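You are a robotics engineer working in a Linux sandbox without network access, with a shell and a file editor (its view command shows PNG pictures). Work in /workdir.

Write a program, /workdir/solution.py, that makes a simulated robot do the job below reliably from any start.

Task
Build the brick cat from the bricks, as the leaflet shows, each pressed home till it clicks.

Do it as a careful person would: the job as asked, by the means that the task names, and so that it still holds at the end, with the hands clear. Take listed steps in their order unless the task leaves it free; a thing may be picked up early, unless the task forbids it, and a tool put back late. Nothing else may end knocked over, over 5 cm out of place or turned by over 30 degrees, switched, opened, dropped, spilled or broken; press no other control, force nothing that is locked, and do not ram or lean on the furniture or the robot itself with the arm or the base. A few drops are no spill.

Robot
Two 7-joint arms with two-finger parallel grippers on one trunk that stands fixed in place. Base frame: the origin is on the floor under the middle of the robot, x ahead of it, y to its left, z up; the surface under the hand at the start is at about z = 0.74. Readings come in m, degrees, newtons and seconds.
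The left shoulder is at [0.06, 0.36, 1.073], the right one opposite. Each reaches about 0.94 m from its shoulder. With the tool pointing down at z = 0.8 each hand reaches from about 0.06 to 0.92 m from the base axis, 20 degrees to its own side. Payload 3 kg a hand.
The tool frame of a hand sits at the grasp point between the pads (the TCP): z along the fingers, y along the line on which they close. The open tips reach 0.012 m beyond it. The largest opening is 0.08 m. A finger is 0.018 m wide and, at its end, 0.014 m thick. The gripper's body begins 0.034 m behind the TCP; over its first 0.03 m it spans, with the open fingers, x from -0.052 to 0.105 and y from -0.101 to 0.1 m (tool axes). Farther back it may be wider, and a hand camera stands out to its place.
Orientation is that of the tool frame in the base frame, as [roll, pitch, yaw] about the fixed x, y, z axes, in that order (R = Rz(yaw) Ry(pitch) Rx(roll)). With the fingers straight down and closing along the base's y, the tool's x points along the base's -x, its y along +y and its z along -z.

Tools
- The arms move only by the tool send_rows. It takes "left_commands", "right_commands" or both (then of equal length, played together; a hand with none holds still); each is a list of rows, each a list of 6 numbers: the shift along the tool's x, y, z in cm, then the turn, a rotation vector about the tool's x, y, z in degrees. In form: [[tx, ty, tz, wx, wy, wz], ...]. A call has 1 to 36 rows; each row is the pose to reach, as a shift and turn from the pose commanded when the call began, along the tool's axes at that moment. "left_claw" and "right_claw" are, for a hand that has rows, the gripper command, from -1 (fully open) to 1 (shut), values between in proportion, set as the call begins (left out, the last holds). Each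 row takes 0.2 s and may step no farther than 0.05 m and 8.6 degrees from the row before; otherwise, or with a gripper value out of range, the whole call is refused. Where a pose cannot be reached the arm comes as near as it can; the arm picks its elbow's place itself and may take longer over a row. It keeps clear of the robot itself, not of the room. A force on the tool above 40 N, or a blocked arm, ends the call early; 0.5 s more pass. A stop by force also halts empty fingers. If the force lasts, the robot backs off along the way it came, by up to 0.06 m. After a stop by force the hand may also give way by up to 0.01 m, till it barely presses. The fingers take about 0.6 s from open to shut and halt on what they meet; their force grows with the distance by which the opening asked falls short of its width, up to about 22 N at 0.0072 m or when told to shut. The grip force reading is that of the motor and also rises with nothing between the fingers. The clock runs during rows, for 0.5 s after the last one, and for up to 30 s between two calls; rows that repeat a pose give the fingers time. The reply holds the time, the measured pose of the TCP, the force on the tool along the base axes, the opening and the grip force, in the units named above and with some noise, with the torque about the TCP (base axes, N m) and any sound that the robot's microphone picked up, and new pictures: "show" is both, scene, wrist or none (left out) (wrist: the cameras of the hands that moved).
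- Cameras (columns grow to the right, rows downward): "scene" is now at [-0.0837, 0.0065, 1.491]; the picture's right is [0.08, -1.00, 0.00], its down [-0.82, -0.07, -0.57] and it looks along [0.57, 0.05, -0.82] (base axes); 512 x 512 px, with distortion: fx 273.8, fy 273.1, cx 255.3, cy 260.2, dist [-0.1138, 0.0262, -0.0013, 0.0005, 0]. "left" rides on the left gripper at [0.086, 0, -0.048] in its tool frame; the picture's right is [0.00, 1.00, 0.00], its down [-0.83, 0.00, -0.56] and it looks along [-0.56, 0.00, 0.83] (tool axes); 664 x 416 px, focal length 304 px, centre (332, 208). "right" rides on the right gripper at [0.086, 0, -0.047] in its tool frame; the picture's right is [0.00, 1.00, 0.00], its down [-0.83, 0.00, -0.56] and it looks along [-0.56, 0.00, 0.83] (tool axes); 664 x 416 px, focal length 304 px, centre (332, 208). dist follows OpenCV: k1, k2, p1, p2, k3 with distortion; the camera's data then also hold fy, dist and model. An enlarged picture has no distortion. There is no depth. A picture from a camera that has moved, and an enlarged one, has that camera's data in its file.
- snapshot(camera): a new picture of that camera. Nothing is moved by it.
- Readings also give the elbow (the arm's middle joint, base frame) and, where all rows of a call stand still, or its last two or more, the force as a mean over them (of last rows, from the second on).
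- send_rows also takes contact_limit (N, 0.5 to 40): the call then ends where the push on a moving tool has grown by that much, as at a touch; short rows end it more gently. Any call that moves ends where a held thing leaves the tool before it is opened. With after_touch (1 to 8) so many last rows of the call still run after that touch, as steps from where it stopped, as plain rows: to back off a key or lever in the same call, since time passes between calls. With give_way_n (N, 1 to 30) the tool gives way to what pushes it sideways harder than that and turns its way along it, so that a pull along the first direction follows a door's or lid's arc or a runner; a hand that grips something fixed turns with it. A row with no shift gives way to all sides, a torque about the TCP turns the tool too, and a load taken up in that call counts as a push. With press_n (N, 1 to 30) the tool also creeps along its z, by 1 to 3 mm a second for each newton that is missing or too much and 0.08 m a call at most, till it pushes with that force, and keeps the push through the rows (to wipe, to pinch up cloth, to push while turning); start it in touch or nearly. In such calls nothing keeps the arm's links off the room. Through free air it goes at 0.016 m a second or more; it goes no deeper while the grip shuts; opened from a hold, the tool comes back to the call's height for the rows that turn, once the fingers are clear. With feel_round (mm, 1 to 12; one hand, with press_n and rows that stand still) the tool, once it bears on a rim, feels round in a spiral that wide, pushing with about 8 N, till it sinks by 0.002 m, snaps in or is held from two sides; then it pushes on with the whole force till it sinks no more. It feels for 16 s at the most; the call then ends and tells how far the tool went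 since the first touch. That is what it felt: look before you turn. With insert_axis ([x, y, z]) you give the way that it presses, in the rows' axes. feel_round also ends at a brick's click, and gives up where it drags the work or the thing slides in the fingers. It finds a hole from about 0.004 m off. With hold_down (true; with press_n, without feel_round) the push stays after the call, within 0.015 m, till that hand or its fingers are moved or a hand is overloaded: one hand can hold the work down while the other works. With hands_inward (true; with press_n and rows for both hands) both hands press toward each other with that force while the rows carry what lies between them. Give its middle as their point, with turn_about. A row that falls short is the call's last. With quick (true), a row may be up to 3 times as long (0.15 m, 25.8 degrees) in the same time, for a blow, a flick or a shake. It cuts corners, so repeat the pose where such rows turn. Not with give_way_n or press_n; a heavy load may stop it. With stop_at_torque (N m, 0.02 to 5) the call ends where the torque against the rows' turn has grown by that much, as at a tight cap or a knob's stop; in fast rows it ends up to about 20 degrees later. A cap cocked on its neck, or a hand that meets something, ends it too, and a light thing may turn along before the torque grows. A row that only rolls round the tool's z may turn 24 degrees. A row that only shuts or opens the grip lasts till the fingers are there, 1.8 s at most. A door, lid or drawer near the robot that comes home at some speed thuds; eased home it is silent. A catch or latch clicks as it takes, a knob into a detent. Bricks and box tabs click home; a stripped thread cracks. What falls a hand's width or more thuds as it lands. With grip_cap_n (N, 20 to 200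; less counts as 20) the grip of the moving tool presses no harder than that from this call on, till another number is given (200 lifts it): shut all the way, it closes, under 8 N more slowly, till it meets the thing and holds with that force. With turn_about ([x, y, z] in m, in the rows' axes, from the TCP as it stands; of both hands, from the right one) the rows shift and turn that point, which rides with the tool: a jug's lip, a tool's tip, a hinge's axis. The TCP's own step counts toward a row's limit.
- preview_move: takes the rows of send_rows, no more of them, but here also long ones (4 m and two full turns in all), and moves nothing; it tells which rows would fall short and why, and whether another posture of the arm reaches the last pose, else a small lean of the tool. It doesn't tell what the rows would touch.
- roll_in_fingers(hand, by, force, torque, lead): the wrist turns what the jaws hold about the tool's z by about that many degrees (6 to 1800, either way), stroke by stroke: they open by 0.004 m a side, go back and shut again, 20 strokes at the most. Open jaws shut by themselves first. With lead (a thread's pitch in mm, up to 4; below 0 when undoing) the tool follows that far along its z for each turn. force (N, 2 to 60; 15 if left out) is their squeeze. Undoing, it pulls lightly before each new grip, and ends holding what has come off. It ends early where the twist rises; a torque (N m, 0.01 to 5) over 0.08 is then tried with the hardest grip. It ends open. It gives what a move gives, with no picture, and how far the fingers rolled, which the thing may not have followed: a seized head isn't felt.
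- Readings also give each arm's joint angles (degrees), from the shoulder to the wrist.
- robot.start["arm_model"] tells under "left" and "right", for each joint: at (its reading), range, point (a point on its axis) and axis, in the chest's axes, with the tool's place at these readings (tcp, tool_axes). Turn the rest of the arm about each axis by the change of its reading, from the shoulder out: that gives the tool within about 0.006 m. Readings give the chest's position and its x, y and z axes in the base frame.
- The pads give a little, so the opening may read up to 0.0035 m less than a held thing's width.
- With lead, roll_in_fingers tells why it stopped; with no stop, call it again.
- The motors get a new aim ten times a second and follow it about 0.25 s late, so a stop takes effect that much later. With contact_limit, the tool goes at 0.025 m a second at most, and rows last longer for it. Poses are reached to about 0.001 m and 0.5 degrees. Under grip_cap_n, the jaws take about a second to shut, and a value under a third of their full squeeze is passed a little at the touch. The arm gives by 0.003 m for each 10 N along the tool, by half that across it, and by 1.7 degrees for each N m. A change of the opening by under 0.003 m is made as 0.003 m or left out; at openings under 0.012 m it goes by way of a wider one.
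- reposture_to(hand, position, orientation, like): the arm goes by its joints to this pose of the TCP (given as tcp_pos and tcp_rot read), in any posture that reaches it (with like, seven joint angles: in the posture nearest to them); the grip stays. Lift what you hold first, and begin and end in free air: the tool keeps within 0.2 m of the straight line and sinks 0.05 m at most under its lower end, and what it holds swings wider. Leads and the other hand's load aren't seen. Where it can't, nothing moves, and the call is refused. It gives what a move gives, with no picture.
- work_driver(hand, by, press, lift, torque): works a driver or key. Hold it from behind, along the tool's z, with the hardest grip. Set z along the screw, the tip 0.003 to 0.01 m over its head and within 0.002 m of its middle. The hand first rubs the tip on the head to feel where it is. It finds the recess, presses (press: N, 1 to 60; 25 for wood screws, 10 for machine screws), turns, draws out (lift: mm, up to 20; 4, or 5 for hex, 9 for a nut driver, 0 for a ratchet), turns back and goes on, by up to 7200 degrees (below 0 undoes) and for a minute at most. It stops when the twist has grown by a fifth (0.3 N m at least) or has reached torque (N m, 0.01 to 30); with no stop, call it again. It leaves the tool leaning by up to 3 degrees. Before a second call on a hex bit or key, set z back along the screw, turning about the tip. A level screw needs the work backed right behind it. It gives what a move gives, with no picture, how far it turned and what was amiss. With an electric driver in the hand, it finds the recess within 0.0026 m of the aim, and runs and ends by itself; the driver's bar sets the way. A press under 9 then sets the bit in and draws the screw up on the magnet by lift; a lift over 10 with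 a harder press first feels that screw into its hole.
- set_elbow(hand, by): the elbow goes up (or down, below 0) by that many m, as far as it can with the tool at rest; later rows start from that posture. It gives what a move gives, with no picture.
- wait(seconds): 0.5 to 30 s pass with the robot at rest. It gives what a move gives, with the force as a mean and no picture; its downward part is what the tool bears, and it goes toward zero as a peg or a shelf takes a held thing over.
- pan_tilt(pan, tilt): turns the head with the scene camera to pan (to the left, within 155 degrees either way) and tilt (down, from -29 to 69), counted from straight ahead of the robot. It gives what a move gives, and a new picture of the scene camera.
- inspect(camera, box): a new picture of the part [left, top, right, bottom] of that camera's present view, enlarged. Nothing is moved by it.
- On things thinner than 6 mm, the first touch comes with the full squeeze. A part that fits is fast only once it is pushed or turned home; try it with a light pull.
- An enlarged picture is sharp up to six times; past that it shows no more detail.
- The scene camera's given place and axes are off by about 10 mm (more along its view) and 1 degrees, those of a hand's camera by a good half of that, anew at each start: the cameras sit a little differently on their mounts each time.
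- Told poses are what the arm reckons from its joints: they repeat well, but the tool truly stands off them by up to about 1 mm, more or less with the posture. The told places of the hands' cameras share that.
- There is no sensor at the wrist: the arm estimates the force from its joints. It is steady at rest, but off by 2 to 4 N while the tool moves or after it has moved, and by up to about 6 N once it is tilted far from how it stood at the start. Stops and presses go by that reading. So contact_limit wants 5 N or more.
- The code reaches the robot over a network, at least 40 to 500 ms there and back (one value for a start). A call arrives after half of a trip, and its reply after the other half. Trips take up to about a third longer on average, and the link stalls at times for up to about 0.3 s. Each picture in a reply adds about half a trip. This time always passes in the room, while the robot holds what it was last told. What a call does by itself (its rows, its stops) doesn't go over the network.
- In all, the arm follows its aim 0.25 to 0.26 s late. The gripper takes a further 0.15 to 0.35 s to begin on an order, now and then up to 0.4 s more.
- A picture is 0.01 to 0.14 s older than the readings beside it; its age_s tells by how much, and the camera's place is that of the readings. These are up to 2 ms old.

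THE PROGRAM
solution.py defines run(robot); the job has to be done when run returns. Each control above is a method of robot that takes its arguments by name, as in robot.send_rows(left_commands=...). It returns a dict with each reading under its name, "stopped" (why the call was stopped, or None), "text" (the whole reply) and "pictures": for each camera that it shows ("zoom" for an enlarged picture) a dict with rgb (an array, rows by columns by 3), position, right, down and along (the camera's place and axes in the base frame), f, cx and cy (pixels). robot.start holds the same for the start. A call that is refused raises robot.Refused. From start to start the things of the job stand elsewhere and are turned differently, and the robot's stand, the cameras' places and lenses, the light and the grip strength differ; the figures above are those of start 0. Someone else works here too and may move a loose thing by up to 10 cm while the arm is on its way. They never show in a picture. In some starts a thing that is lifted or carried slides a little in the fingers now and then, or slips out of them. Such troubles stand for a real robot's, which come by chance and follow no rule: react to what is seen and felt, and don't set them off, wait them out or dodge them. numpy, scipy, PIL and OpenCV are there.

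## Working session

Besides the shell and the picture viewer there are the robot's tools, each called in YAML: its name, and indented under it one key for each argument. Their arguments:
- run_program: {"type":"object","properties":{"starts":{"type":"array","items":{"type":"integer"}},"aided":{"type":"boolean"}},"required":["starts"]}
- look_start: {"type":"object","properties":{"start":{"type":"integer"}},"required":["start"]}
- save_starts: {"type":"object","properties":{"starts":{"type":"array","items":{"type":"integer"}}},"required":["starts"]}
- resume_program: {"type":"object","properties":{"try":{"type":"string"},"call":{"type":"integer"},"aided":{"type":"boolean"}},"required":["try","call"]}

Start 0 reads:
time_s: 0.0
left_tcp_pos: [0.4852, 0.2832, 1.028]
left_tcp_rot: [180.0, 0.0, 179.9]
left_wrist_force: [0.0, 0.0, 0.0]
left_torque: [0.0, 0.0, 0.0]
left_opening: 0.08
left_grip_force: 0.1
left_joint angles: [4.0, -17.0, 6.1, 143.7, 2.2, 53.2, 8.5]
left_elbow: [0.0461, 0.3519, 1.399]
right_tcp_pos: [0.6334, -0.1849, 1.0602]
right_tcp_rot: [179.9, 0.1, 179.8]
right_wrist_force: [0.0, 0.0, 0.0]
right_torque: [0.0, 0.0, 0.0]
right_opening: 0.08
right_grip_force: 0.0
right_joint angles: [12.3, 9.3, 4.9, 108.2, -0.8, 62.3, 17.7]
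right_elbow: [0.188, -0.3251, 1.3722]
chest position: [0.0002, -0.0001, 1.0731]
chest axes: [[1.0, -0.0004, 0.0], [0.0004, 1.0, 0.0], [0.0, 0.0, 1.0]]
head pan, tilt: [4.6, 55.2]
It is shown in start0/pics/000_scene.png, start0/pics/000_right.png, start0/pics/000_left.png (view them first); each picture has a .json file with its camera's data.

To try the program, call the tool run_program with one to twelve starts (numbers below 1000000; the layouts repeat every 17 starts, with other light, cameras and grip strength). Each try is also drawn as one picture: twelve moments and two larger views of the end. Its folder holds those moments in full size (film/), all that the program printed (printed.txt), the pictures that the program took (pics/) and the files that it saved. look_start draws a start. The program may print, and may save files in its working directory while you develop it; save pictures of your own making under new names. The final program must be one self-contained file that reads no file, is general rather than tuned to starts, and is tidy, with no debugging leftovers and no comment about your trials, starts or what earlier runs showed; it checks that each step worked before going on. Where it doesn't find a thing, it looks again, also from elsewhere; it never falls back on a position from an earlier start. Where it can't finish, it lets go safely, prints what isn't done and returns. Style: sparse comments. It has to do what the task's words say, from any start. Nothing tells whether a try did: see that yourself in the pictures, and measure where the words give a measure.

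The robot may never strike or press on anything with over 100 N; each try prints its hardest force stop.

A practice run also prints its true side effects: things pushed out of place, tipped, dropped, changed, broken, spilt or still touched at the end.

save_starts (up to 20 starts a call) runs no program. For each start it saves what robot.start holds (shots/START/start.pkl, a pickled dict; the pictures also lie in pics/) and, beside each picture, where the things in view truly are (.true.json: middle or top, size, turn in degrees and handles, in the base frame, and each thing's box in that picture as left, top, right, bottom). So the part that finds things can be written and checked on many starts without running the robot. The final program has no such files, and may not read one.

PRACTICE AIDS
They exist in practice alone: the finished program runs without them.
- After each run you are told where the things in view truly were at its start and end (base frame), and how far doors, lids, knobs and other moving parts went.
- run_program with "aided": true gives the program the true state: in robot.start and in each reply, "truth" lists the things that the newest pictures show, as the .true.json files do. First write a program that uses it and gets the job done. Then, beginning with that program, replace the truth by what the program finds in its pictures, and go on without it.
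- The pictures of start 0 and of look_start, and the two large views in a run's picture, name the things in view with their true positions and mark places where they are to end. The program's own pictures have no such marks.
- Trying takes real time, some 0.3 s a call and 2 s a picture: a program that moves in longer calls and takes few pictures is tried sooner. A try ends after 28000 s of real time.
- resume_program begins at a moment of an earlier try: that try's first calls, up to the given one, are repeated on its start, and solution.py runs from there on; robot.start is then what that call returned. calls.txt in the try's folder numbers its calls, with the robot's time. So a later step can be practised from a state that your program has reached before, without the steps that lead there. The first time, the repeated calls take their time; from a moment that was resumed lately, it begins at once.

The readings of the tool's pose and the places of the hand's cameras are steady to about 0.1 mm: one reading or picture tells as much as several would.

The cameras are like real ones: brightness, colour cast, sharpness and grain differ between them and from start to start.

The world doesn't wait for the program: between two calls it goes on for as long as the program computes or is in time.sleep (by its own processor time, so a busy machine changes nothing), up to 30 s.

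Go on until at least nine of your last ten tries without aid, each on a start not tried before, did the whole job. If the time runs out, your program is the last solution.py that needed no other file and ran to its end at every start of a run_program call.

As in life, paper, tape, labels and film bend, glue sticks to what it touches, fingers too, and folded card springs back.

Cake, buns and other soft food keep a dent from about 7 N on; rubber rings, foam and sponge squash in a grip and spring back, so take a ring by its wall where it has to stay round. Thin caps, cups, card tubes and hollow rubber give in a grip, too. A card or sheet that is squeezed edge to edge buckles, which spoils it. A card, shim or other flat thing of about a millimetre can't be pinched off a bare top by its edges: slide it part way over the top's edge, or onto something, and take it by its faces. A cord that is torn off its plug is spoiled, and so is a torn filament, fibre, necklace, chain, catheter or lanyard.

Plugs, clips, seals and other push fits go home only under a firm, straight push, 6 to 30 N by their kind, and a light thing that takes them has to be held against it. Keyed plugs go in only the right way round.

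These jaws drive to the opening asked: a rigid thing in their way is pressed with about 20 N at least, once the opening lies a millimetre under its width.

```bash
cd /workdir; ls -laR . | head -50; for f in start0/pics/*.json; do echo $f; cat $f; echo; done; nproc; free -g; python3 -c "import cv2, scipy, numpy; print(cv2.__version__, scipy.__version__, numpy.__version__)"; pip list 2>/dev/null
```

```text
.:
total 16
drwxr-xr-x  4 agent agent 4096 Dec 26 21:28 .
drwxr-xr-x 22 root  root  4096 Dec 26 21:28 ..
drwxr-xr-x  2 agent agent 4096 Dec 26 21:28 pics
drwxr-xr-x  3 agent agent 4096 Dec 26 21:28 start0

./pics:
total 8
drwxr-xr-x 2 agent agent 4096 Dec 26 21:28 .
drwxr-xr-x 4 agent agent 4096 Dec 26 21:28 ..

./start0:
total 12
drwxr-xr-x 3 agent agent 4096 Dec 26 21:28 .
drwxr-xr-x 4 agent agent 4096 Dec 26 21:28 ..
drwxr-xr-x 2 agent agent 4096 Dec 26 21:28 pics

./start0/pics:
total 1248
drwxr-xr-x 2 agent agent   4096 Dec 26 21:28 .
drwxr-xr-x 3 agent agent   4096 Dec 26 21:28 ..
-rw-r--r-- 1 agent agent    193 Jan  1  1970 000_left.json
-rw-r--r-- 1 agent agent 410063 Jan  1  1970 000_left.png
-rw-r--r-- 1 agent agent    196 Jan  1  1970 000_right.json
-rw-r--r-- 1 agent agent 459392 Jan  1  1970 000_right.png
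-rw-r--r-- 1 agent agent    276 Jan  1  1970 000_scene.json
-rw-r--r-- 1 agent agent 378625 Jan  1  1970 000_scene.png
start0/pics/000_left.json
{"position": [0.3986, 0.284, 1.075], "right": [0.0013, 1.0, 0.0013], "down": [0.8267, -0.0018, 0.5627], "along": [0.5627, 0.0003, -0.8267], "f": 303.9, "cx": 332.0, "cy": 208.0, "age_s": 0.116}
start0/pics/000_right.json
{"position": [0.5473, -0.1852, 1.1085], "right": [0.0036, 1.0, 0.0026], "down": [0.8251, -0.0044, 0.5651], "along": [0.5651, 0.0002, -0.8251], "f": 303.9, "cx": 332.0, "cy": 208.0, "age_s": 0.106}
start0/pics/000_scene.json
{"position": [-0.0837, 0.0065, 1.491], "right": [0.0792, -0.9969, 0.0], "down": [-0.8181, -0.065, -0.5714], "along": [0.5696, 0.0452, -0.8207], "f": 273.8, "cx": 255.3, "cy": 260.2, "fy": 273.1, "dist": [-0.1138, 0.0262, -0.0013, 0.0005, 0], "model": "radial", "age_s": 0.121}
2
               total        used        free      shared  buff/cache   available
Mem:               3           0           3           0           0           3
Swap:              0           0           0
4.12.0 1.16.1 2.3.5
```

View /workdir/start0/pics/000_scene.png

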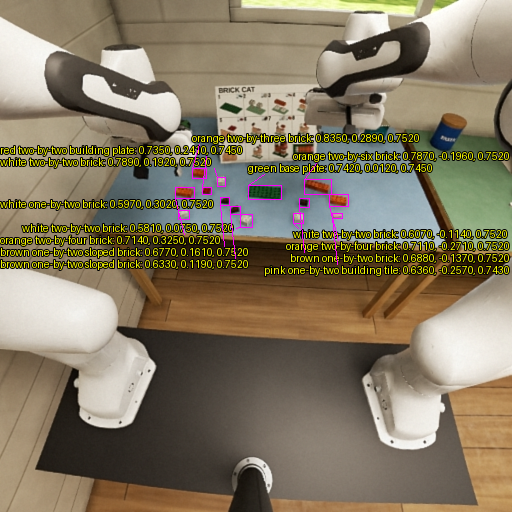

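View /workdir/start0/pics/000_right.png

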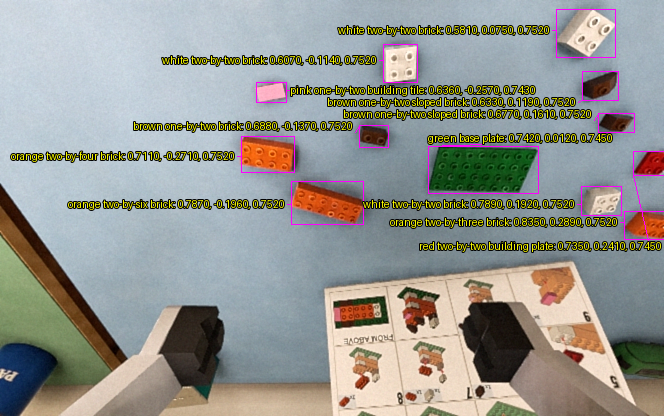

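View /workdir/start0/pics/000_left.png

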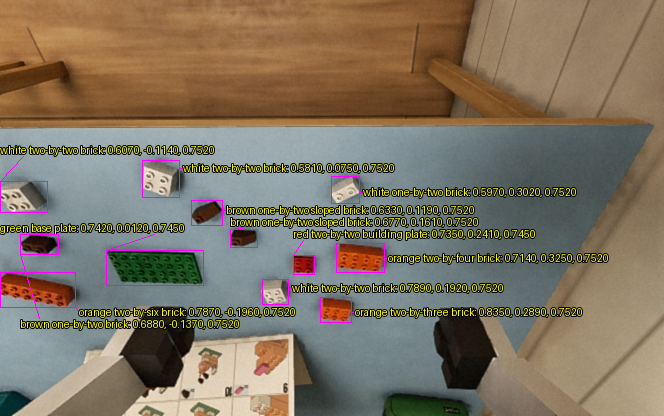

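save_starts:
  starts: [0,1,2,3,4,5,6,7,8,9,10,11,12,13,14,15,16]

```text
shots/0: start.pkl, pics/000_scene.true.json, pics/000_right.true.json, pics/000_left.true.json
shots/1: start.pkl, pics/000_scene.true.json, pics/000_right.true.json, pics/000_left.true.json
shots/2: start.pkl, pics/000_scene.true.json, pics/000_right.true.json, pics/000_left.true.json
shots/3: start.pkl, pics/000_scene.true.json, pics/000_right.true.json, pics/000_left.true.json
shots/4: start.pkl, pics/000_scene.true.json, pics/000_right.true.json, pics/000_left.true.json
shots/5: start.pkl, pics/000_scene.true.json, pics/000_right.true.json, pics/000_left.true.json
shots/6: start.pkl, pics/000_scene.true.json, pics/000_right.true.json, pics/000_left.true.json
shots/7: start.pkl, pics/000_scene.true.json, pics/000_right.true.json, pics/000_left.true.json
shots/8: start.pkl, pics/000_scene.true.json, pics/000_right.true.json, pics/000_left.true.json
shots/9: start.pkl, pics/000_scene.true.json, pics/000_right.true.json, pics/000_left.true.json
shots/10: start.pkl, pics/000_scene.true.json, pics/000_right.true.json, pics/000_left.true.json
shots/11: start.pkl, pics/000_scene.true.json, pics/000_right.true.json, pics/000_left.true.json
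shots/12: start.pkl, pics/000_scene.true.json, pics/000_right.true.json, pics/000_left.true.json
shots/13: start.pkl, pics/000_scene.true.json, pics/000_right.true.json, pics/000_left.true.json
shots/14: start.pkl, pics/000_scene.true.json, pics/000_right.true.json, pics/000_left.true.json
shots/15: start.pkl, pics/000_scene.true.json, pics/000_right.true.json, pics/000_left.true.json
shots/16: start.pkl, pics/000_scene.true.json, pics/000_right.true.json, pics/000_left.true.json
```

look_start:
  start: 1

```text
time_s: 0.0
left_tcp_pos: [0.5243, 0.2249, 1.0028]
left_tcp_rot: [-180.0, 0.0, 180.0]
left_wrist_force: [0.0, 0.0, 0.0]
left_torque: [0.0, 0.0, 0.0]
left_opening: 0.0801
left_grip_force: 0.1
left_joint angles: [9.5, -6.0, 6.7, 136.3, 0.9, 49.6, 15.5]
left_elbow: [0.107, 0.342, 1.3958]
right_tcp_pos: [0.6547, -0.1689, 1.0672]
right_tcp_rot: [-179.9, 0.0, -179.9]
right_wrist_force: [0.0, 0.0, 0.0]
right_torque: [0.0, 0.0, 0.0]
right_opening: 0.0801
right_grip_force: 0.1
right_joint angles: [14.0, 13.5, 4.2, 101.4, -1.2, 65.2, 18.5]
right_elbow: [0.2081, -0.3172, 1.3609]
chest position: [0.0001, -0.0, 1.0732]
chest axes: [[1.0, -0.0004, 0.0], [0.0004, 1.0, 0.0], [0.0, 0.0, 1.0]]
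head pan, tilt: [1.5, 46.0]
pictures: runs/002_start1/pics/000_scene.png, runs/002_start1/pics/000_right.png, runs/002_start1/pics/000_left.png
```

```bash
cd /workdir; ls -R shots/0; cat shots/0/pics/000_scene.true.json; echo; python3 -c "
import pickle
d=pickle.load(open('shots/0/start.pkl','rb'))
for k,v in d.items():
    if k=='pictures':
        for c,p in v.items(): print(c,{a:(b if a!='rgb' else b.shape) for a,b in p.items()})
    else: print(repr(k),v)
"; python3 --version; which gcc g++ cc
```

```text
shots/0:
pics
start.pkl

shots/0/pics:
000_left.json
000_left.png
000_left.true.json
000_right.json
000_right.png
000_right.true.json
000_scene.json
000_scene.png
000_scene.true.json
{"time_s": 0.0, "things": [{"name": "green base plate", "centre": [0.742, 0.012, 0.745], "size": [0.128, 0.064, 0.011], "yaw": -93.0, "tilt": 0, "foot_top_z": [0.74, 0.751], "box": [248, 185, 281, 199]}, {"name": "white two-by-two brick", "centre": [0.607, -0.114, 0.752], "size": [0.032, 0.032, 0.023], "yaw": 96.0, "tilt": 0, "foot_top_z": [0.74, 0.763], "box": [293, 213, 303, 223]}, {"name": "white two-by-two brick", "centre": [0.581, 0.075, 0.752], "size": [0.032, 0.032, 0.023], "yaw": 66.0, "tilt": 0, "foot_top_z": [0.74, 0.763], "box": [240, 214, 252, 227]}, {"name": "orange two-by-six brick", "centre": [0.787, -0.196, 0.752], "size": [0.096, 0.032, 0.023], "yaw": 70.0, "tilt": 0, "foot_top_z": [0.74, 0.763], "box": [304, 179, 331, 194]}, {"name": "orange two-by-four brick", "centre": [0.711, -0.271, 0.752], "size": [0.064, 0.032, 0.023], "yaw": 79.0, "tilt": 0, "foot_top_z": [0.74, 0.763], "box": [329, 194, 348, 206]}, {"name": "white two-by-two brick", "centre": [0.789, 0.192, 0.752], "size": [0.032, 0.032, 0.023], "yaw": 101.0, "tilt": 0, "foot_top_z": [0.74, 0.763], "box": [217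, 177, 225, 186]}, {"name": "red two-by-two building plate", "centre": [0.735, 0.241, 0.745], "size": [0.032, 0.032, 0.011], "yaw": 86.0, "tilt": 0, "foot_top_z": [0.74, 0.751], "box": [202, 187, 211, 194]}, {"name": "brown one-by-two brick", "centre": [0.688, -0.137, 0.752], "size": [0.032, 0.016, 0.023], "yaw": 78.0, "tilt": 0, "foot_top_z": [0.74, 0.763], "box": [299, 198, 309, 207]}, {"name": "orange two-by-three brick", "centre": [0.835, 0.289, 0.752], "size": [0.048, 0.032, 0.023], "yaw": 80.0, "tilt": 0, "foot_top_z": [0.74, 0.763], "box": [192, 168, 206, 178]}, {"name": "white one-by-two brick", "centre": [0.597, 0.302, 0.752], "size": [0.032, 0.016, 0.023], "yaw": 121.0, "tilt": 0, "foot_top_z": [0.74, 0.763], "box": [178, 210, 189, 219]}, {"name": "orange two-by-four brick", "centre": [0.714, 0.325, 0.752], "size": [0.064, 0.032, 0.023], "yaw": -99.0, "tilt": 0, "foot_top_z": [0.74, 0.763], "box": [175, 187, 194, 198]}, {"name": "pink one-by-two building tile", "centre": [0.636, -0.257, 0.743], "size": [0.032, 0.016, 0.006], "yaw": -81.0, "tilt": 0, "foot_top_z": [0.74, 0.746], "box": [332, 213, 342, 218]}, {"name": "brown one-by-two sloped brick", "centre": [0.677, 0.161, 0.752], "size": [0.032, 0.016, 0.023], "yaw": 83.0, "tilt": 0, "foot_top_z": [0.74, 0.763], "box": [220, 197, 229, 205]}, {"name": "brown one-by-two sloped brick", "centre": [0.633, 0.119, 0.752], "size": [0.032, 0.016, 0.023], "yaw": 112.0, "tilt": 0, "foot_top_z": [0.74, 0.763], "box": [230, 206, 240, 214]}]}
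'stopped' None
'text' time_s: 0.0
left_tcp_pos: [0.4852, 0.2832, 1.028]
left_tcp_rot: [180.0, 0.0, 179.9]
left_wrist_force: [0.0, 0.0, 0.0]
left_torque: [0.0, 0.0, 0.0]
left_opening: 0.08
left_grip_force: 0.1
left_joint angles: [4.0, -17.0, 6.1, 143.7, 2.2, 53.2, 8.5]
left_elbow: [0.0461, 0.3519, 1.399]
right_tcp_pos: [0.6334, -0.1849, 1.0602]
right_tcp_rot: [179.9, 0.1, 179.8]
right_wrist_force: [0.0, 0.0, 0.0]
right_torque: [0.0, 0.0, 0.0]
right_opening: 0.08
right_grip_force: 0.0
right_joint angles: [12.3, 9.3, 4.9, 108.2, -0.8, 62.3, 17.7]
right_elbow: [0.188, -0.3251, 1.3722]
chest position: [0.0002, -0.0001, 1.0731]
chest axes: [[1.0, -0.0004, 0.0], [0.0004, 1.0, 0.0], [0.0, 0.0, 1.0]]
head pan, tilt: [4.6, 55.2]
'time_s' 0.0
'left_tcp_pos' [0.4852, 0.2832, 1.028]
'left_tcp_rot' [180.0, 0.0, 179.9]
'left_wrist_force' [0.0, 0.0, 0.0]
'left_torque' [0.0, 0.0, 0.0]
'left_opening' 0.08
'left_grip_force' 0.1
'left_joint angles' [4.0, -17.0, 6.1, 143.7, 2.2, 53.2, 8.5]
'left_elbow' [0.0461, 0.3519, 1.399]
'right_tcp_pos' [0.6334, -0.1849, 1.0602]
'right_tcp_rot' [179.9, 0.1, 179.8]
'right_wrist_force' [0.0, 0.0, 0.0]
'right_torque' [0.0, 0.0, 0.0]
'right_opening' 0.08
'right_grip_force' 0.0
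'right_joint angles' [12.3, 9.3, 4.9, 108.2, -0.8, 62.3, 17.7]
'right_elbow' [0.188, -0.3251, 1.3722]
'chest position' [0.0002, -0.0001, 1.0731]
'chest axes' [[1.0, -0.0004, 0.0], [0.0004, 1.0, 0.0], [0.0, 0.0, 1.0]]
'head pan, tilt' [4.6, 55.2]
scene {'position': array([-0.0837,  0.0065,  1.491 ]), 'right': array([ 0.0792, -0.9969,  0.    ]), 'down': array([-0.8181, -0.065 , -0.5714]), 'along': array([ 0.5696,  0.0452, -0.8207]), 'f': 273.8, 'cx': 255.3, 'cy': 260.2, 'fy': 273.1, 'dist': array([-0.1138,  0.0262, -0.0013,  0.0005,  0.    ]), 'model': 'radial', 'age_s': 0.121, 'rgb': (512, 512, 3)}
right {'position': array([ 0.5473, -0.1852,  1.1085]), 'right': array([0.0036, 1.    , 0.0026]), 'down': array([ 0.8251, -0.0044,  0.5651]), 'along': array([ 5.651e-01,  2.000e-04, -8.251e-01]), 'f': 303.9, 'cx': 332.0, 'cy': 208.0, 'age_s': 0.106, 'rgb': (416, 664, 3)}
left {'position': array([0.3986, 0.284 , 1.075 ]), 'right': array([0.0013, 1.    , 0.0013]), 'down': array([ 0.8267, -0.0018,  0.5627]), 'along': array([ 5.627e-01,  3.000e-04, -8.267e-01]), 'f': 303.9, 'cx': 332.0, 'cy': 208.0, 'age_s': 0.116, 'rgb': (416, 664, 3)}
'arm_model' {'left': {'at': [4.04, -16.96, 6.08, 143.69, 2.19, 53.24, 8.5], 'range': [[-164.0, 164.0], [-99.0, 99.0], [-164.0, 164.0], [6.0, 174.0], [-164.0, 164.0], [-33.0, 179.0], [-209.0, 119.0]], 'point': [[0.06, 0.36, 0.0], [0.06, 0.36, 0.0], [-0.032, 0.3665, 0.3023], [0.0457, 0.3523, 0.3262], [0.3981, 0.2962, 0.1622], [0.3981, 0.2962, 0.1622], [0.4851, 0.2831, 0.0551]], 'axis': [[0.0, 0.0, -1.0], [0.0704, 0.9975, 0.0], [0.291, -0.0205, -0.9565], [0.1711, 0.9848, 0.0309], [-0.7919, 0.1188, 0.599], [0.1486, 0.9889, 0.0003], [0.0006, -0.0004, 1.0]], 'slides': [False, False, False, False, False, False, False], 'tcp': [0.485, 0.2832, -0.0449], 'tool_axes':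 [[-1.0, 0.0008, 0.0007], [0.0008, 1.0, 0.0004], [-0.0006, 0.0004, -1.0]]}, 'right': {'at': [12.3, 9.32, 4.95, 108.25, -0.83, 62.33, 17.74], 'range': [[-164.0, 164.0], [-99.0, 99.0], [-164.0, 164.0], [6.0, 174.0], [-164.0, 164.0], [-33.0, 179.0], [-209.0, 119.0]], 'point': [[0.06, -0.36, 0.0], [0.06, -0.36, 0.0], [0.11, -0.3491, 0.3118], [0.1877, -0.3249, 0.2985], [0.5491, -0.2116, 0.1942], [0.5491, -0.2116, 0.1942], [0.6332, -0.1849, 0.0874]], 'axis': [[0.0, 0.0, 1.0], [-0.213, 0.9771, 0.0], [0.1582, 0.0345, 0.9868], [-0.2954, 0.9553, 0.014], [0.8453, 0.2681, -0.4622], [-0.3018, 0.9534, 0.0012], [0.0021, 0.0019, -1.0]], 'slides': [False, False, False, False, False, False, False], 'tcp': [0.6334, -0.1847, -0.0126], 'tool_axes': [[-1.0, 0.0031, -0.002], [0.0031, 1.0, 0.0019], [0.0021, 0.0019, -1.0]]}}
Python 3.13.15which: no gcc in (/usr/local/sbin:/usr/local/bin:/usr/sbin:/usr/bin:/sbin:/bin)
which: no g++ in (/usr/local/sbin:/usr/local/bin:/usr/sbin:/usr/bin:/sbin:/bin)
which: no cc in (/usr/local/sbin:/usr/local/bin:/usr/sbin:/usr/bin:/sbin:/bin)
```

View /workdir/runs/002_start1/pics/000_scene.png

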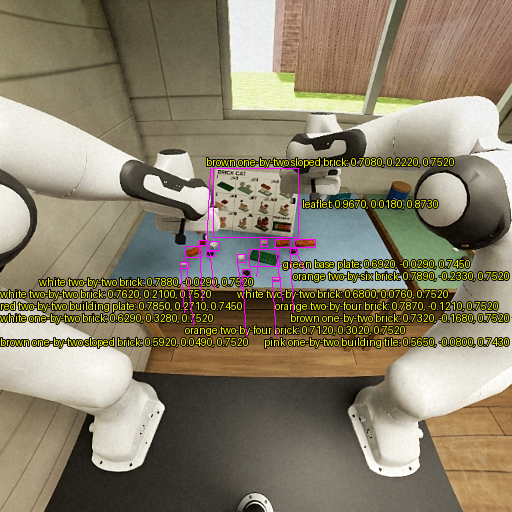

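```bash
cd /workdir; cat > tab.py <<'E'
import json,pickle
for s in range(17):
    T={}
    for c in ['scene','left','right']:
        for t in json.load(open(f'shots/{s}/pics/000_{c}.true.json'))['things']:
            T[(t['name'],tuple(t['centre']))]=t
    d=pickle.load(open(f'shots/{s}/start.pkl','rb'))
    print('==',s,len(T),d['left_tcp_pos'],d['right_tcp_pos'],d['head pan, tilt'], d['pictures']['left']['f'],d['pictures']['right']['f'], d['pictures']['left'].get('dist'))
    print('; '.join(f"{t['name'].replace('-by-','x').replace('two','2').replace('one','1').replace('three','3').replace('four','4').replace('six','6').replace(' brick','').replace('building ','')} {t['centre'][0]:.2f},{t['centre'][1]:.2f},{t['foot_top_z'][0]:.3f},{t['yaw']:.0f}"+(f" T{t['tilt']}" if t['tilt'] else '') for t in T.values()))
E
python3 tab.py
cat > solution.py <<'E'
import numpy as np
def run(robot):
    r=robot.pan_tilt(pan=0,tilt=32)
    p=r['pictures']['scene']
    import cv2
    def proj(P):
        d=np.array(P)-p['position']; 
        return p['cx']+p['f']*d@p['right']/(d@p['along']), p['cy']+p['f']*d@p['down']/(d@p['along'])
    u,v=proj([0.97,0.0,0.87])
    print(u,v)
    r=robot.inspect(camera='scene',box=[int(u-60),int(v-50),int(u+60),int(v+50)])
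    print(r['text'], {k:(v if k!='rgb' else v.shape) for k,v in r['pictures']['zoom'].items()})
E
```

```text
== 0 14 [0.4852, 0.2832, 1.028] [0.6334, -0.1849, 1.0602] [4.6, 55.2] 303.9 303.9 None
green base plate 0.74,0.01,0.740,-93; white 2x2 0.61,-0.11,0.740,96; white 2x2 0.58,0.07,0.740,66; orange 2x6 0.79,-0.20,0.740,70; orange 2x4 0.71,-0.27,0.740,79; white 2x2 0.79,0.19,0.740,101; red 2x2 plate 0.73,0.24,0.740,86; brown 1x2 0.69,-0.14,0.740,78; orange 2x3 0.83,0.29,0.740,80; white 1x2 0.60,0.30,0.740,121; orange 2x4 0.71,0.33,0.740,-99; pink 1x2 tile 0.64,-0.26,0.740,-81; brown 1x2 sloped 0.68,0.16,0.740,83; brown 1x2 sloped 0.63,0.12,0.740,112
== 1 15 [0.5243, 0.2249, 1.0028] [0.6547, -0.1689, 1.0672] [1.5, 46.0] 303.9 303.9 None
green base plate 0.69,-0.03,0.740,-107; white 2x2 0.79,-0.03,0.740,86; white 2x2 0.68,0.08,0.740,82; orange 2x6 0.79,-0.23,0.740,98; orange 2x4 0.79,-0.12,0.740,105; white 2x2 0.76,0.21,0.740,54; red 2x2 plate 0.79,0.27,0.740,93; brown 1x2 0.73,-0.17,0.740,110; orange 2x3 0.88,0.30,0.740,117; white 1x2 0.63,0.33,0.740,93; orange 2x4 0.71,0.30,0.740,-59; pink 1x2 tile 0.56,-0.08,0.740,-99; brown 1x2 sloped 0.59,0.05,0.740,53; brown 1x2 sloped 0.71,0.22,0.740,71; leaflet 0.97,0.02,0.740,-99
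== 2 14 [0.4941, 0.3393, 1.0317] [0.5075, -0.1136, 0.9974] [10.3, 49.6] 303.9 303.9 None
green base plate 0.69,0.00,0.740,-98; white 2x2 0.75,-0.11,0.740,84; white 2x2 0.72,0.23,0.740,66; orange 2x6 0.81,-0.12,0.740,82; orange 2x4 0.59,-0.14,0.740,113; white 2x2 0.90,0.19,0.740,79; red 2x2 plate 0.81,0.30,0.740,87; brown 1x2 0.67,-0.14,0.740,128; orange 2x3 0.91,0.31,0.740,68; white 1x2 0.70,0.30,0.740,55; orange 2x4 0.81,0.14,0.740,-115; pink 1x2 tile 0.68,-0.25,0.740,-121; brown 1x2 sloped 0.67,0.12,0.740,81; brown 1x2 sloped 0.75,0.10,0.740,69
== 3 15 [0.4887, 0.2317, 1.0407] [0.6414, -0.1674, 1.0391] [11.3, 39.5] 303.9 303.9 None
green base plate 0.67,-0.03,0.740,-108; white 2x2 0.76,-0.03,0.740,128; white 2x2 0.75,0.15,0.740,85; orange 2x6 0.78,-0.23,0.740,97; orange 2x4 0.70,-0.22,0.740,86; white 2x2 0.74,0.24,0.740,73; red 2x2 plate 0.78,0.30,0.740,75; brown 1x2 0.68,-0.14,0.740,103; orange 2x3 0.89,0.24,0.740,123; white 1x2 0.59,0.23,0.740,67; orange 2x4 0.71,0.31,0.740,-99; pink 1x2 tile 0.76,-0.10,0.740,-81; brown 1x2 sloped 0.60,0.15,0.740,82; brown 1x2 sloped 0.65,0.18,0.740,103; leaflet 0.98,-0.08,0.740,-76
== 4 14 [0.5922, 0.3549, 1.0592] [0.6282, -0.1838, 1.0583] [2.5, 44.9] 303.9 303.9 None
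green base plate 0.71,-0.03,0.740,-99; white 2x2 0.81,-0.03,0.740,119; white 2x2 0.71,0.20,0.740,68; orange 2x6 0.79,-0.20,0.740,98; orange 2x4 0.71,-0.23,0.740,84; white 2x2 0.81,0.16,0.740,85; red 2x2 plate 0.70,0.27,0.740,92; brown 1x2 0.56,-0.09,0.740,104; orange 2x3 0.84,0.26,0.740,91; white 1x2 0.66,0.33,0.740,62; orange 2x4 0.58,0.25,0.740,-92; pink 1x2 tile 0.64,-0.14,0.740,-65; brown 1x2 sloped 0.73,0.09,0.740,92; brown 1x2 sloped 0.76,0.17,0.740,95
== 5 14 [0.5948, 0.3672, 1.0774] [0.5809, -0.1577, 0.9922] [5.7, 53.0] 303.9 303.9 None
green base plate 0.70,-0.03,0.740,-108; white 2x2 0.73,-0.15,0.740,106; white 2x2 0.60,0.07,0.740,63; orange 2x6 0.79,-0.16,0.740,90; orange 2x4 0.59,-0.24,0.740,111; white 2x2 0.73,0.16,0.740,80; red 2x2 plate 0.80,0.28,0.740,72; brown 1x2 0.59,-0.08,0.740,84; orange 2x3 0.85,0.25,0.740,85; white 1x2 0.56,0.22,0.740,97; orange 2x4 0.73,0.29,0.740,-92; pink 1x2 tile 0.58,-0.17,0.740,-85; brown 1x2 sloped 0.65,0.12,0.740,84; brown 1x2 sloped 0.79,0.19,0.740,75
== 6 14 [0.5622, 0.3453, 1.0804] [0.5873, -0.1137, 1.0311] [6.0, 44.8] 303.9 303.9 None
green base plate 0.69,0.01,0.740,-124; white 2x2 0.73,-0.12,0.740,76; white 2x2 0.71,0.13,0.740,58; orange 2x6 0.81,-0.13,0.740,78; orange 2x4 0.73,-0.25,0.740,78; white 2x2 0.76,0.20,0.740,69; red 2x2 plate 0.78,0.31,0.740,108; brown 1x2 0.64,-0.12,0.740,80; orange 2x3 0.83,0.16,0.740,84; white 1x2 0.62,0.26,0.740,92; orange 2x4 0.71,0.33,0.740,-122; pink 1x2 tile 0.62,-0.21,0.740,-77; brown 1x2 sloped 0.78,0.12,0.740,93; brown 1x2 sloped 0.55,0.17,0.740,105
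== 7 15 [0.4822, 0.2054, 1.0564] [0.6046, -0.2513, 0.9746] [-2.8, 45.4] 303.9 303.9 None
green base plate 0.74,-0.02,0.740,-109; white 2x2 0.60,-0.14,0.740,122; white 2x2 0.60,0.20,0.740,121; orange 2x6 0.79,-0.15,0.740,66; orange 2x4 0.76,-0.26,0.740,106; white 2x2 0.72,0.18,0.740,73; red 2x2 plate 0.77,0.29,0.740,99; brown 1x2 0.60,-0.09,0.740,106; orange 2x3 0.90,0.29,0.740,112; white 1x2 0.80,0.20,0.740,129; orange 2x4 0.71,0.27,0.740,-94; pink 1x2 tile 0.55,-0.21,0.740,-99; brown 1x2 sloped 0.56,0.12,0.740,108; brown 1x2 sloped 0.64,0.15,0.740,96; leaflet 0.99,-0.07,0.740,-73
== 8 14 [0.503, 0.3312, 1.0689] [0.5744, -0.1178, 1.0574] [1.9, 42.6] 303.9 303.9 None
green base plate 0.76,-0.00,0.740,-83; white 2x2 0.66,-0.10,0.740,123; white 2x2 0.64,0.06,0.740,103; orange 2x6 0.85,-0.08,0.740,78; orange 2x4 0.73,-0.23,0.740,113; white 2x2 0.71,0.10,0.740,84; red 2x2 plate 0.81,0.30,0.740,67; brown 1x2 0.75,-0.15,0.740,57; orange 2x3 0.86,0.24,0.740,88; white 1x2 0.65,0.32,0.740,73; orange 2x4 0.71,0.28,0.740,-81; pink 1x2 tile 0.79,-0.25,0.740,-95; brown 1x2 sloped 0.65,0.14,0.740,120; brown 1x2 sloped 0.74,0.17,0.740,96
== 9 14 [0.4699, 0.3181, 1.0652] [0.6083, -0.1631, 1.0521] [-1.3, 44.6] 303.9 303.9 None
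green base plate 0.70,-0.02,0.740,-75; white 2x2 0.62,-0.06,0.740,103; white 2x2 0.79,0.09,0.740,116; orange 2x6 0.84,-0.16,0.740,85; orange 2x4 0.74,-0.25,0.740,84; white 2x2 0.81,0.15,0.740,65; red 2x2 plate 0.70,0.24,0.740,86; brown 1x2 0.67,-0.13,0.740,61; orange 2x3 0.86,0.29,0.740,99; white 1x2 0.59,0.17,0.740,109; orange 2x4 0.72,0.32,0.740,-83; pink 1x2 tile 0.63,-0.23,0.740,-99; brown 1x2 sloped 0.76,0.21,0.740,85; brown 1x2 sloped 0.61,0.10,0.740,73
== 10 14 [0.5294, 0.3439, 1.0074] [0.6652, -0.202, 1.0357] [5.0, 51.8] 303.9 303.9 None
green base plate 0.69,-0.04,0.740,-97; white 2x2 0.72,-0.16,0.740,94; white 2x2 0.82,0.10,0.740,128; orange 2x6 0.80,-0.13,0.740,65; orange 2x4 0.61,-0.21,0.740,91; white 2x2 0.84,0.23,0.740,71; red 2x2 plate 0.77,0.33,0.740,60; brown 1x2 0.77,-0.04,0.740,52; orange 2x3 0.87,0.32,0.740,83; white 1x2 0.76,0.24,0.740,89; orange 2x4 0.70,0.32,0.740,-86; pink 1x2 tile 0.67,-0.26,0.740,-117; brown 1x2 sloped 0.72,0.10,0.740,80; brown 1x2 sloped 0.58,0.17,0.740,105
== 11 14 [0.524, 0.3419, 1.0502] [0.5785, -0.1728, 1.0818] [-3.7, 35.6] 303.9 303.9 None
green base plate 0.69,-0.01,0.740,-78; white 2x2 0.71,-0.18,0.740,60; white 2x2 0.82,0.09,0.740,87; orange 2x6 0.82,-0.09,0.740,105; orange 2x4 0.77,-0.27,0.740,82; white 2x2 0.82,0.17,0.740,84; red 2x2 plate 0.74,0.18,0.740,103; brown 1x2 0.64,-0.16,0.740,83; orange 2x3 0.76,0.36,0.740,86; white 1x2 0.58,0.31,0.740,67; orange 2x4 0.72,0.27,0.740,-79; pink 1x2 tile 0.64,-0.22,0.740,-82; brown 1x2 sloped 0.75,0.11,0.740,82; brown 1x2 sloped 0.66,0.27,0.740,125
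== 12 14 [0.4358, 0.3031, 1.0419] [0.5201, -0.1961, 1.0823] [-1.0, 39.1] 303.9 303.9 None
green base plate 0.69,-0.04,0.740,-52; white 2x2 0.71,-0.15,0.740,104; white 2x2 0.77,0.10,0.740,59; orange 2x6 0.77,-0.19,0.740,92; orange 2x4 0.61,-0.22,0.740,103; white 2x2 0.71,0.10,0.740,114; red 2x2 plate 0.77,0.30,0.740,94; brown 1x2 0.58,-0.12,0.740,83; orange 2x3 0.89,0.26,0.740,101; white 1x2 0.70,0.34,0.740,74; orange 2x4 0.71,0.27,0.740,-95; pink 1x2 tile 0.69,-0.21,0.740,-109; brown 1x2 sloped 0.61,0.14,0.740,122; brown 1x2 sloped 0.64,0.20,0.740,120
== 13 15 [0.4652, 0.3174, 0.9758] [0.6515, -0.1053, 1.0436] [-3.4, 44.7] 303.9 303.9 None
green base plate 0.70,0.04,0.740,-89; white 2x2 0.70,-0.10,0.740,81; white 2x2 0.62,0.10,0.740,117; orange 2x6 0.78,-0.17,0.740,95; orange 2x4 0.73,-0.27,0.740,92; white 2x2 0.71,0.18,0.740,61; red 2x2 plate 0.78,0.25,0.740,101; brown 1x2 0.72,-0.16,0.740,94; orange 2x3 0.88,0.29,0.740,53; white 1x2 0.64,0.32,0.740,76; orange 2x4 0.73,0.28,0.740,-89; pink 1x2 tile 0.58,-0.11,0.740,-68; brown 1x2 sloped 0.77,0.19,0.740,126; brown 1x2 sloped 0.61,0.23,0.740,64; leaflet 0.93,-0.07,0.740,-85
== 14 14 [0.5796, 0.3408, 1.0722] [0.579, -0.1501, 1.0138] [-1.7, 43.9] 303.9 303.9 None
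green base plate 0.73,-0.03,0.740,-88; white 2x2 0.71,-0.18,0.740,128; white 2x2 0.82,0.17,0.740,58; orange 2x6 0.84,-0.14,0.740,92; orange 2x4 0.78,-0.15,0.740,97; white 2x2 0.71,0.13,0.740,95; red 2x2 plate 0.81,0.25,0.740,71; brown 1x2 0.62,-0.14,0.740,69; orange 2x3 0.87,0.27,0.740,79; white 1x2 0.77,0.19,0.740,104; orange 2x4 0.71,0.27,0.740,-104; pink 1x2 tile 0.66,-0.15,0.740,-95; brown 1x2 sloped 0.58,0.09,0.740,66; brown 1x2 sloped 0.66,0.18,0.740,118
== 15 15 [0.5957, 0.3021, 1.0013] [0.6788, -0.1653, 1.0593] [1.0, 44.6] 303.9 303.9 None
green base plate 0.71,0.04,0.740,-98; white 2x2 0.78,-0.10,0.740,57; white 2x2 0.78,0.06,0.740,88; orange 2x6 0.79,-0.19,0.740,102; orange 2x4 0.61,-0.24,0.740,74; white 2x2 0.79,0.14,0.740,87; red 2x2 plate 0.82,0.31,0.740,87; brown 1x2 0.57,-0.16,0.740,95; orange 2x3 0.90,0.30,0.740,61; white 1x2 0.63,0.29,0.740,76; orange 2x4 0.71,0.27,0.740,-81; pink 1x2 tile 0.73,-0.24,0.740,-88; brown 1x2 sloped 0.62,0.07,0.740,95; brown 1x2 sloped 0.56,0.21,0.740,101; leaflet 1.01,-0.04,0.740,-106
== 16 15 [0.5925, 0.2856, 1.0194] [0.6698, -0.1536, 1.02] [8.0, 37.9] 303.9 303.9 None
green base plate 0.73,-0.02,0.740,-112; white 2x2 0.72,-0.20,0.740,116; white 2x2 0.64,0.07,0.740,55; orange 2x6 0.84,-0.06,0.740,89; orange 2x4 0.79,-0.26,0.740,85; white 2x2 0.70,0.12,0.740,102; red 2x2 plate 0.78,0.19,0.740,89; brown 1x2 0.61,-0.05,0.740,114; orange 2x3 0.93,0.28,0.740,61; white 1x2 0.65,0.29,0.740,80; orange 2x4 0.59,0.27,0.740,-82; pink 1x2 tile 0.58,-0.10,0.740,-67; brown 1x2 sloped 0.65,0.15,0.740,86; brown 1x2 sloped 0.71,0.19,0.740,124; leaflet 1.05,-0.01,0.740,-106
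```

run_program:
  starts: [0,1,2]

```text
start 0: the program ran to its end; ended at 2 s after 2 calls; force stops 0; side effects: none; picture: runs/003_start0/film.png
truly, at the start (base frame, m): green base plate middle [0.742, 0.012, 0.745], turned -93.0 degrees; white two-by-two brick middle [0.607, -0.114, 0.752], turned 96.0 degrees; white two-by-two brick middle [0.581, 0.075, 0.752], turned 66.0 degrees; orange two-by-six brick middle [0.787, -0.196, 0.752], turned 70.0 degrees; orange two-by-four brick middle [0.711, -0.271, 0.752], turned 79.0 degrees; white two-by-two brick middle [0.789, 0.192, 0.752], turned 101.0 degrees; red two-by-two building plate middle [0.735, 0.241, 0.745], turned 86.0 degrees; brown one-by-two brick middle [0.688, -0.137, 0.752], turned 78.0 degrees; orange two-by-three brick middle [0.835, 0.289, 0.752], turned 80.0 degrees; white one-by-two brick middle [0.597, 0.302, 0.752], turned 121.0 degrees; orange two-by-four brick middle [0.714, 0.325, 0.752], turned -99.0 degrees; pink one-by-two building tile middle [0.636, -0.257, 0.743], turned -81.0 degrees; brown one-by-two sloped brick middle [0.677, 0.161, 0.752], turned 83.0 degrees; brown one-by-two sloped brick middle [0.633, 0.119, 0.752], turned 112.0 degrees
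truly, at the end (base frame, m): green base plate middle [0.742, 0.012, 0.745], turned -93.0 degrees; white two-by-two brick middle [0.607, -0.114, 0.752], turned 96.0 degrees; white two-by-two brick middle [0.581, 0.075, 0.752], turned 66.0 degrees; orange two-by-six brick middle [0.787, -0.196, 0.752], turned 70.0 degrees; orange two-by-four brick middle [0.711, -0.271, 0.752], turned 79.0 degrees; white two-by-two brick middle [0.789, 0.192, 0.752], turned 101.0 degrees; red two-by-two building plate middle [0.735, 0.241, 0.745], turned 86.0 degrees; brown one-by-two brick middle [0.688, -0.137, 0.752], turned 78.0 degrees; orange two-by-three brick middle [0.835, 0.289, 0.752], turned 80.0 degrees; white one-by-two brick middle [0.597, 0.302, 0.752], turned 121.0 degrees; orange two-by-four brick middle [0.714, 0.325, 0.752], turned -99.0 degrees; pink one-by-two building tile middle [0.636, -0.257, 0.743], turned -81.0 degrees; brown one-by-two sloped brick middle [0.677, 0.161, 0.752], turned 83.0 degrees; brown one-by-two sloped brick middle [0.633, 0.119, 0.752], turned 112.0 degrees
254.95451111158596 262.9073818907168
4.22 times; it has an f, cx and cy of its own {'position': array([-6.1600e-02, -1.0000e-04,  1.5285e+00]), 'right': array([-0.0014, -1.    ,  0.    ]), 'down': array([-5.296e-01,  8.000e-04, -8.483e-01]), 'along': array([ 0.8483, -0.0012, -0.5296]), 'f': 1156.6, 'cx': 261.6, 'cy': 248.1, 'age_s': 0.112, 'rgb': (512, 512, 3)}

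start 1: the program ran to its end; ended at 2 s after 2 calls; force stops 0; side effects: none; picture: runs/003_start1/film.png
truly, at the start (base frame, m): green base plate middle [0.692, -0.029, 0.745], turned -107.0 degrees; white two-by-two brick middle [0.788, -0.029, 0.752], turned 86.0 degrees; white two-by-two brick middle [0.68, 0.076, 0.752], turned 82.0 degrees; orange two-by-six brick middle [0.789, -0.233, 0.752], turned 98.0 degrees; orange two-by-four brick middle [0.787, -0.121, 0.752], turned 105.0 degrees; white two-by-two brick middle [0.762, 0.21, 0.752], turned 54.0 degrees; red two-by-two building plate middle [0.785, 0.271, 0.745], turned 93.0 degrees; brown one-by-two brick middle [0.732, -0.168, 0.752], turned 110.0 degrees; orange two-by-three brick middle [0.883, 0.296, 0.752], turned 117.0 degrees; white one-by-two brick middle [0.629, 0.328, 0.752], turned 93.0 degrees; orange two-by-four brick middle [0.712, 0.302, 0.752], turned -59.0 degrees; pink one-by-two building tile middle [0.565, -0.08, 0.743], turned -99.0 degrees; brown one-by-two sloped brick middle [0.592, 0.049, 0.752], turned 53.0 degrees; brown one-by-two sloped brick middle [0.708, 0.222, 0.752], turned 71.0 degrees; leaflet middle [0.967, 0.018, 0.873], turned -99.0 degrees
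truly, at the end (base frame, m): green base plate middle [0.692, -0.029, 0.745], turned -107.0 degrees; white two-by-two brick middle [0.788, -0.029, 0.752], turned 86.0 degrees; white two-by-two brick middle [0.68, 0.076, 0.752], turned 82.0 degrees; orange two-by-six brick middle [0.789, -0.233, 0.752], turned 98.0 degrees; orange two-by-four brick middle [0.787, -0.121, 0.752], turned 105.0 degrees; white two-by-two brick middle [0.762, 0.21, 0.752], turned 54.0 degrees; red two-by-two building plate middle [0.785, 0.271, 0.745], turned 93.0 degrees; brown one-by-two brick middle [0.732, -0.168, 0.752], turned 110.0 degrees; orange two-by-three brick middle [0.883, 0.296, 0.752], turned 117.0 degrees; white one-by-two brick middle [0.629, 0.328, 0.752], turned 93.0 degrees; orange two-by-four brick middle [0.712, 0.302, 0.752], turned -59.0 degrees; pink one-by-two building tile middle [0.565, -0.08, 0.743], turned -99.0 degrees; brown one-by-two sloped brick middle [0.592, 0.049, 0.752], turned 53.0 degrees; brown one-by-two sloped brick middle [0.708, 0.222, 0.752], turned 71.0 degrees; leaflet middle [0.967, 0.018, 0.873], turned -99.0 degrees
255.5556137897553 262.2648869510239
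4.21 times; it has an f, cx and cy of its own {'position': array([-6.1700e-02,  1.0000e-04,  1.5284e+00]), 'right': array([ 0.0012, -1.    ,  0.    ]), 'down': array([-5.304e-01, -6.000e-04, -8.477e-01]), 'along': array([ 0.8477,  0.001 , -0.5304]), 'f': 983.8, 'cx': 257.5, 'cy': 247.7, 'age_s': 0.035, 'rgb': (512, 512, 3)}

start 2: the program ran to its end; ended at 2 s after 2 calls; force stops 0; side effects: none; picture: runs/003_start2/film.png
truly, at the start (base frame, m): green base plate middle [0.689, 0.002, 0.745], turned -98.0 degrees; white two-by-two brick middle [0.75, -0.109, 0.752], turned 84.0 degrees; white two-by-two brick middle [0.717, 0.228, 0.752], turned 66.0 degrees; orange two-by-six brick middle [0.807, -0.125, 0.752], turned 82.0 degrees; orange two-by-four brick middle [0.595, -0.14, 0.752], turned 113.0 degrees; white two-by-two brick middle [0.901, 0.194, 0.752], turned 79.0 degrees; red two-by-two building plate middle [0.814, 0.297, 0.745], turned 87.0 degrees; brown one-by-two brick middle [0.672, -0.137, 0.752], turned 128.0 degrees; orange two-by-three brick middle [0.905, 0.307, 0.752], turned 68.0 degrees; white one-by-two brick middle [0.704, 0.298, 0.752], turned 55.0 degrees; orange two-by-four brick middle [0.81, 0.145, 0.752], turned -115.0 degrees; pink one-by-two building tile middle [0.682, -0.246, 0.743], turned -121.0 degrees; brown one-by-two sloped brick middle [0.672, 0.117, 0.752], turned 81.0 degrees; brown one-by-two sloped brick middle [0.752, 0.105, 0.752], turned 69.0 degrees
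truly, at the end (base frame, m): green base plate middle [0.689, 0.002, 0.745], turned -98.0 degrees; white two-by-two brick middle [0.75, -0.109, 0.752], turned 84.0 degrees; white two-by-two brick middle [0.717, 0.228, 0.752], turned 66.0 degrees; orange two-by-six brick middle [0.807, -0.125, 0.752], turned 82.0 degrees; orange two-by-four brick middle [0.595, -0.14, 0.752], turned 113.0 degrees; white two-by-two brick middle [0.901, 0.194, 0.752], turned 79.0 degrees; red two-by-two building plate middle [0.814, 0.297, 0.745], turned 87.0 degrees; brown one-by-two brick middle [0.672, -0.137, 0.752], turned 128.0 degrees; orange two-by-three brick middle [0.905, 0.307, 0.752], turned 68.0 degrees; white one-by-two brick middle [0.704, 0.298, 0.752], turned 55.0 degrees; orange two-by-four brick middle [0.81, 0.145, 0.752], turned -115.0 degrees; pink one-by-two building tile middle [0.682, -0.246, 0.743], turned -121.0 degrees; brown one-by-two sloped brick middle [0.672, 0.117, 0.752], turned 81.0 degrees; brown one-by-two sloped brick middle [0.752, 0.105, 0.752], turned 69.0 degrees
255.20717185134208 262.78503132984355
4.22 times; it has an f, cx and cy of its own {'position': array([-0.0616, -0.    ,  1.5285]), 'right': array([-5.e-04, -1.e+00,  0.e+00]), 'down': array([-5.30e-01,  2.00e-04, -8.48e-01]), 'along': array([ 8.48e-01, -4.00e-04, -5.30e-01]), 'f': 1163.0, 'cx': 257.3, 'cy': 248.1, 'age_s': 0.039, 'rgb': (512, 512, 3)}
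```

```bash
cd /workdir; ls -R runs/003_start0; cat runs/003_start0/calls.txt
```

```text
runs/003_start0:
calls.txt
film
film.png
pics
printed.txt
solution.py

runs/003_start0/film:
00_0s.png
01_0s.png
02_0s.png
03_1s.png
04_1s.png
05_1s.png
06_1s.png
07_1s.png
08_1s.png
09_2s.png
10_2s.png
11_2s.png

runs/003_start0/pics:
000_left.json
000_left.png
000_right.json
000_right.png
000_scene.json
000_scene.png
001_scene.json
001_scene.png
002_zoom.json
002_zoom.png
1 1.4 s pan_tilt
2 1.6 s inspect
```

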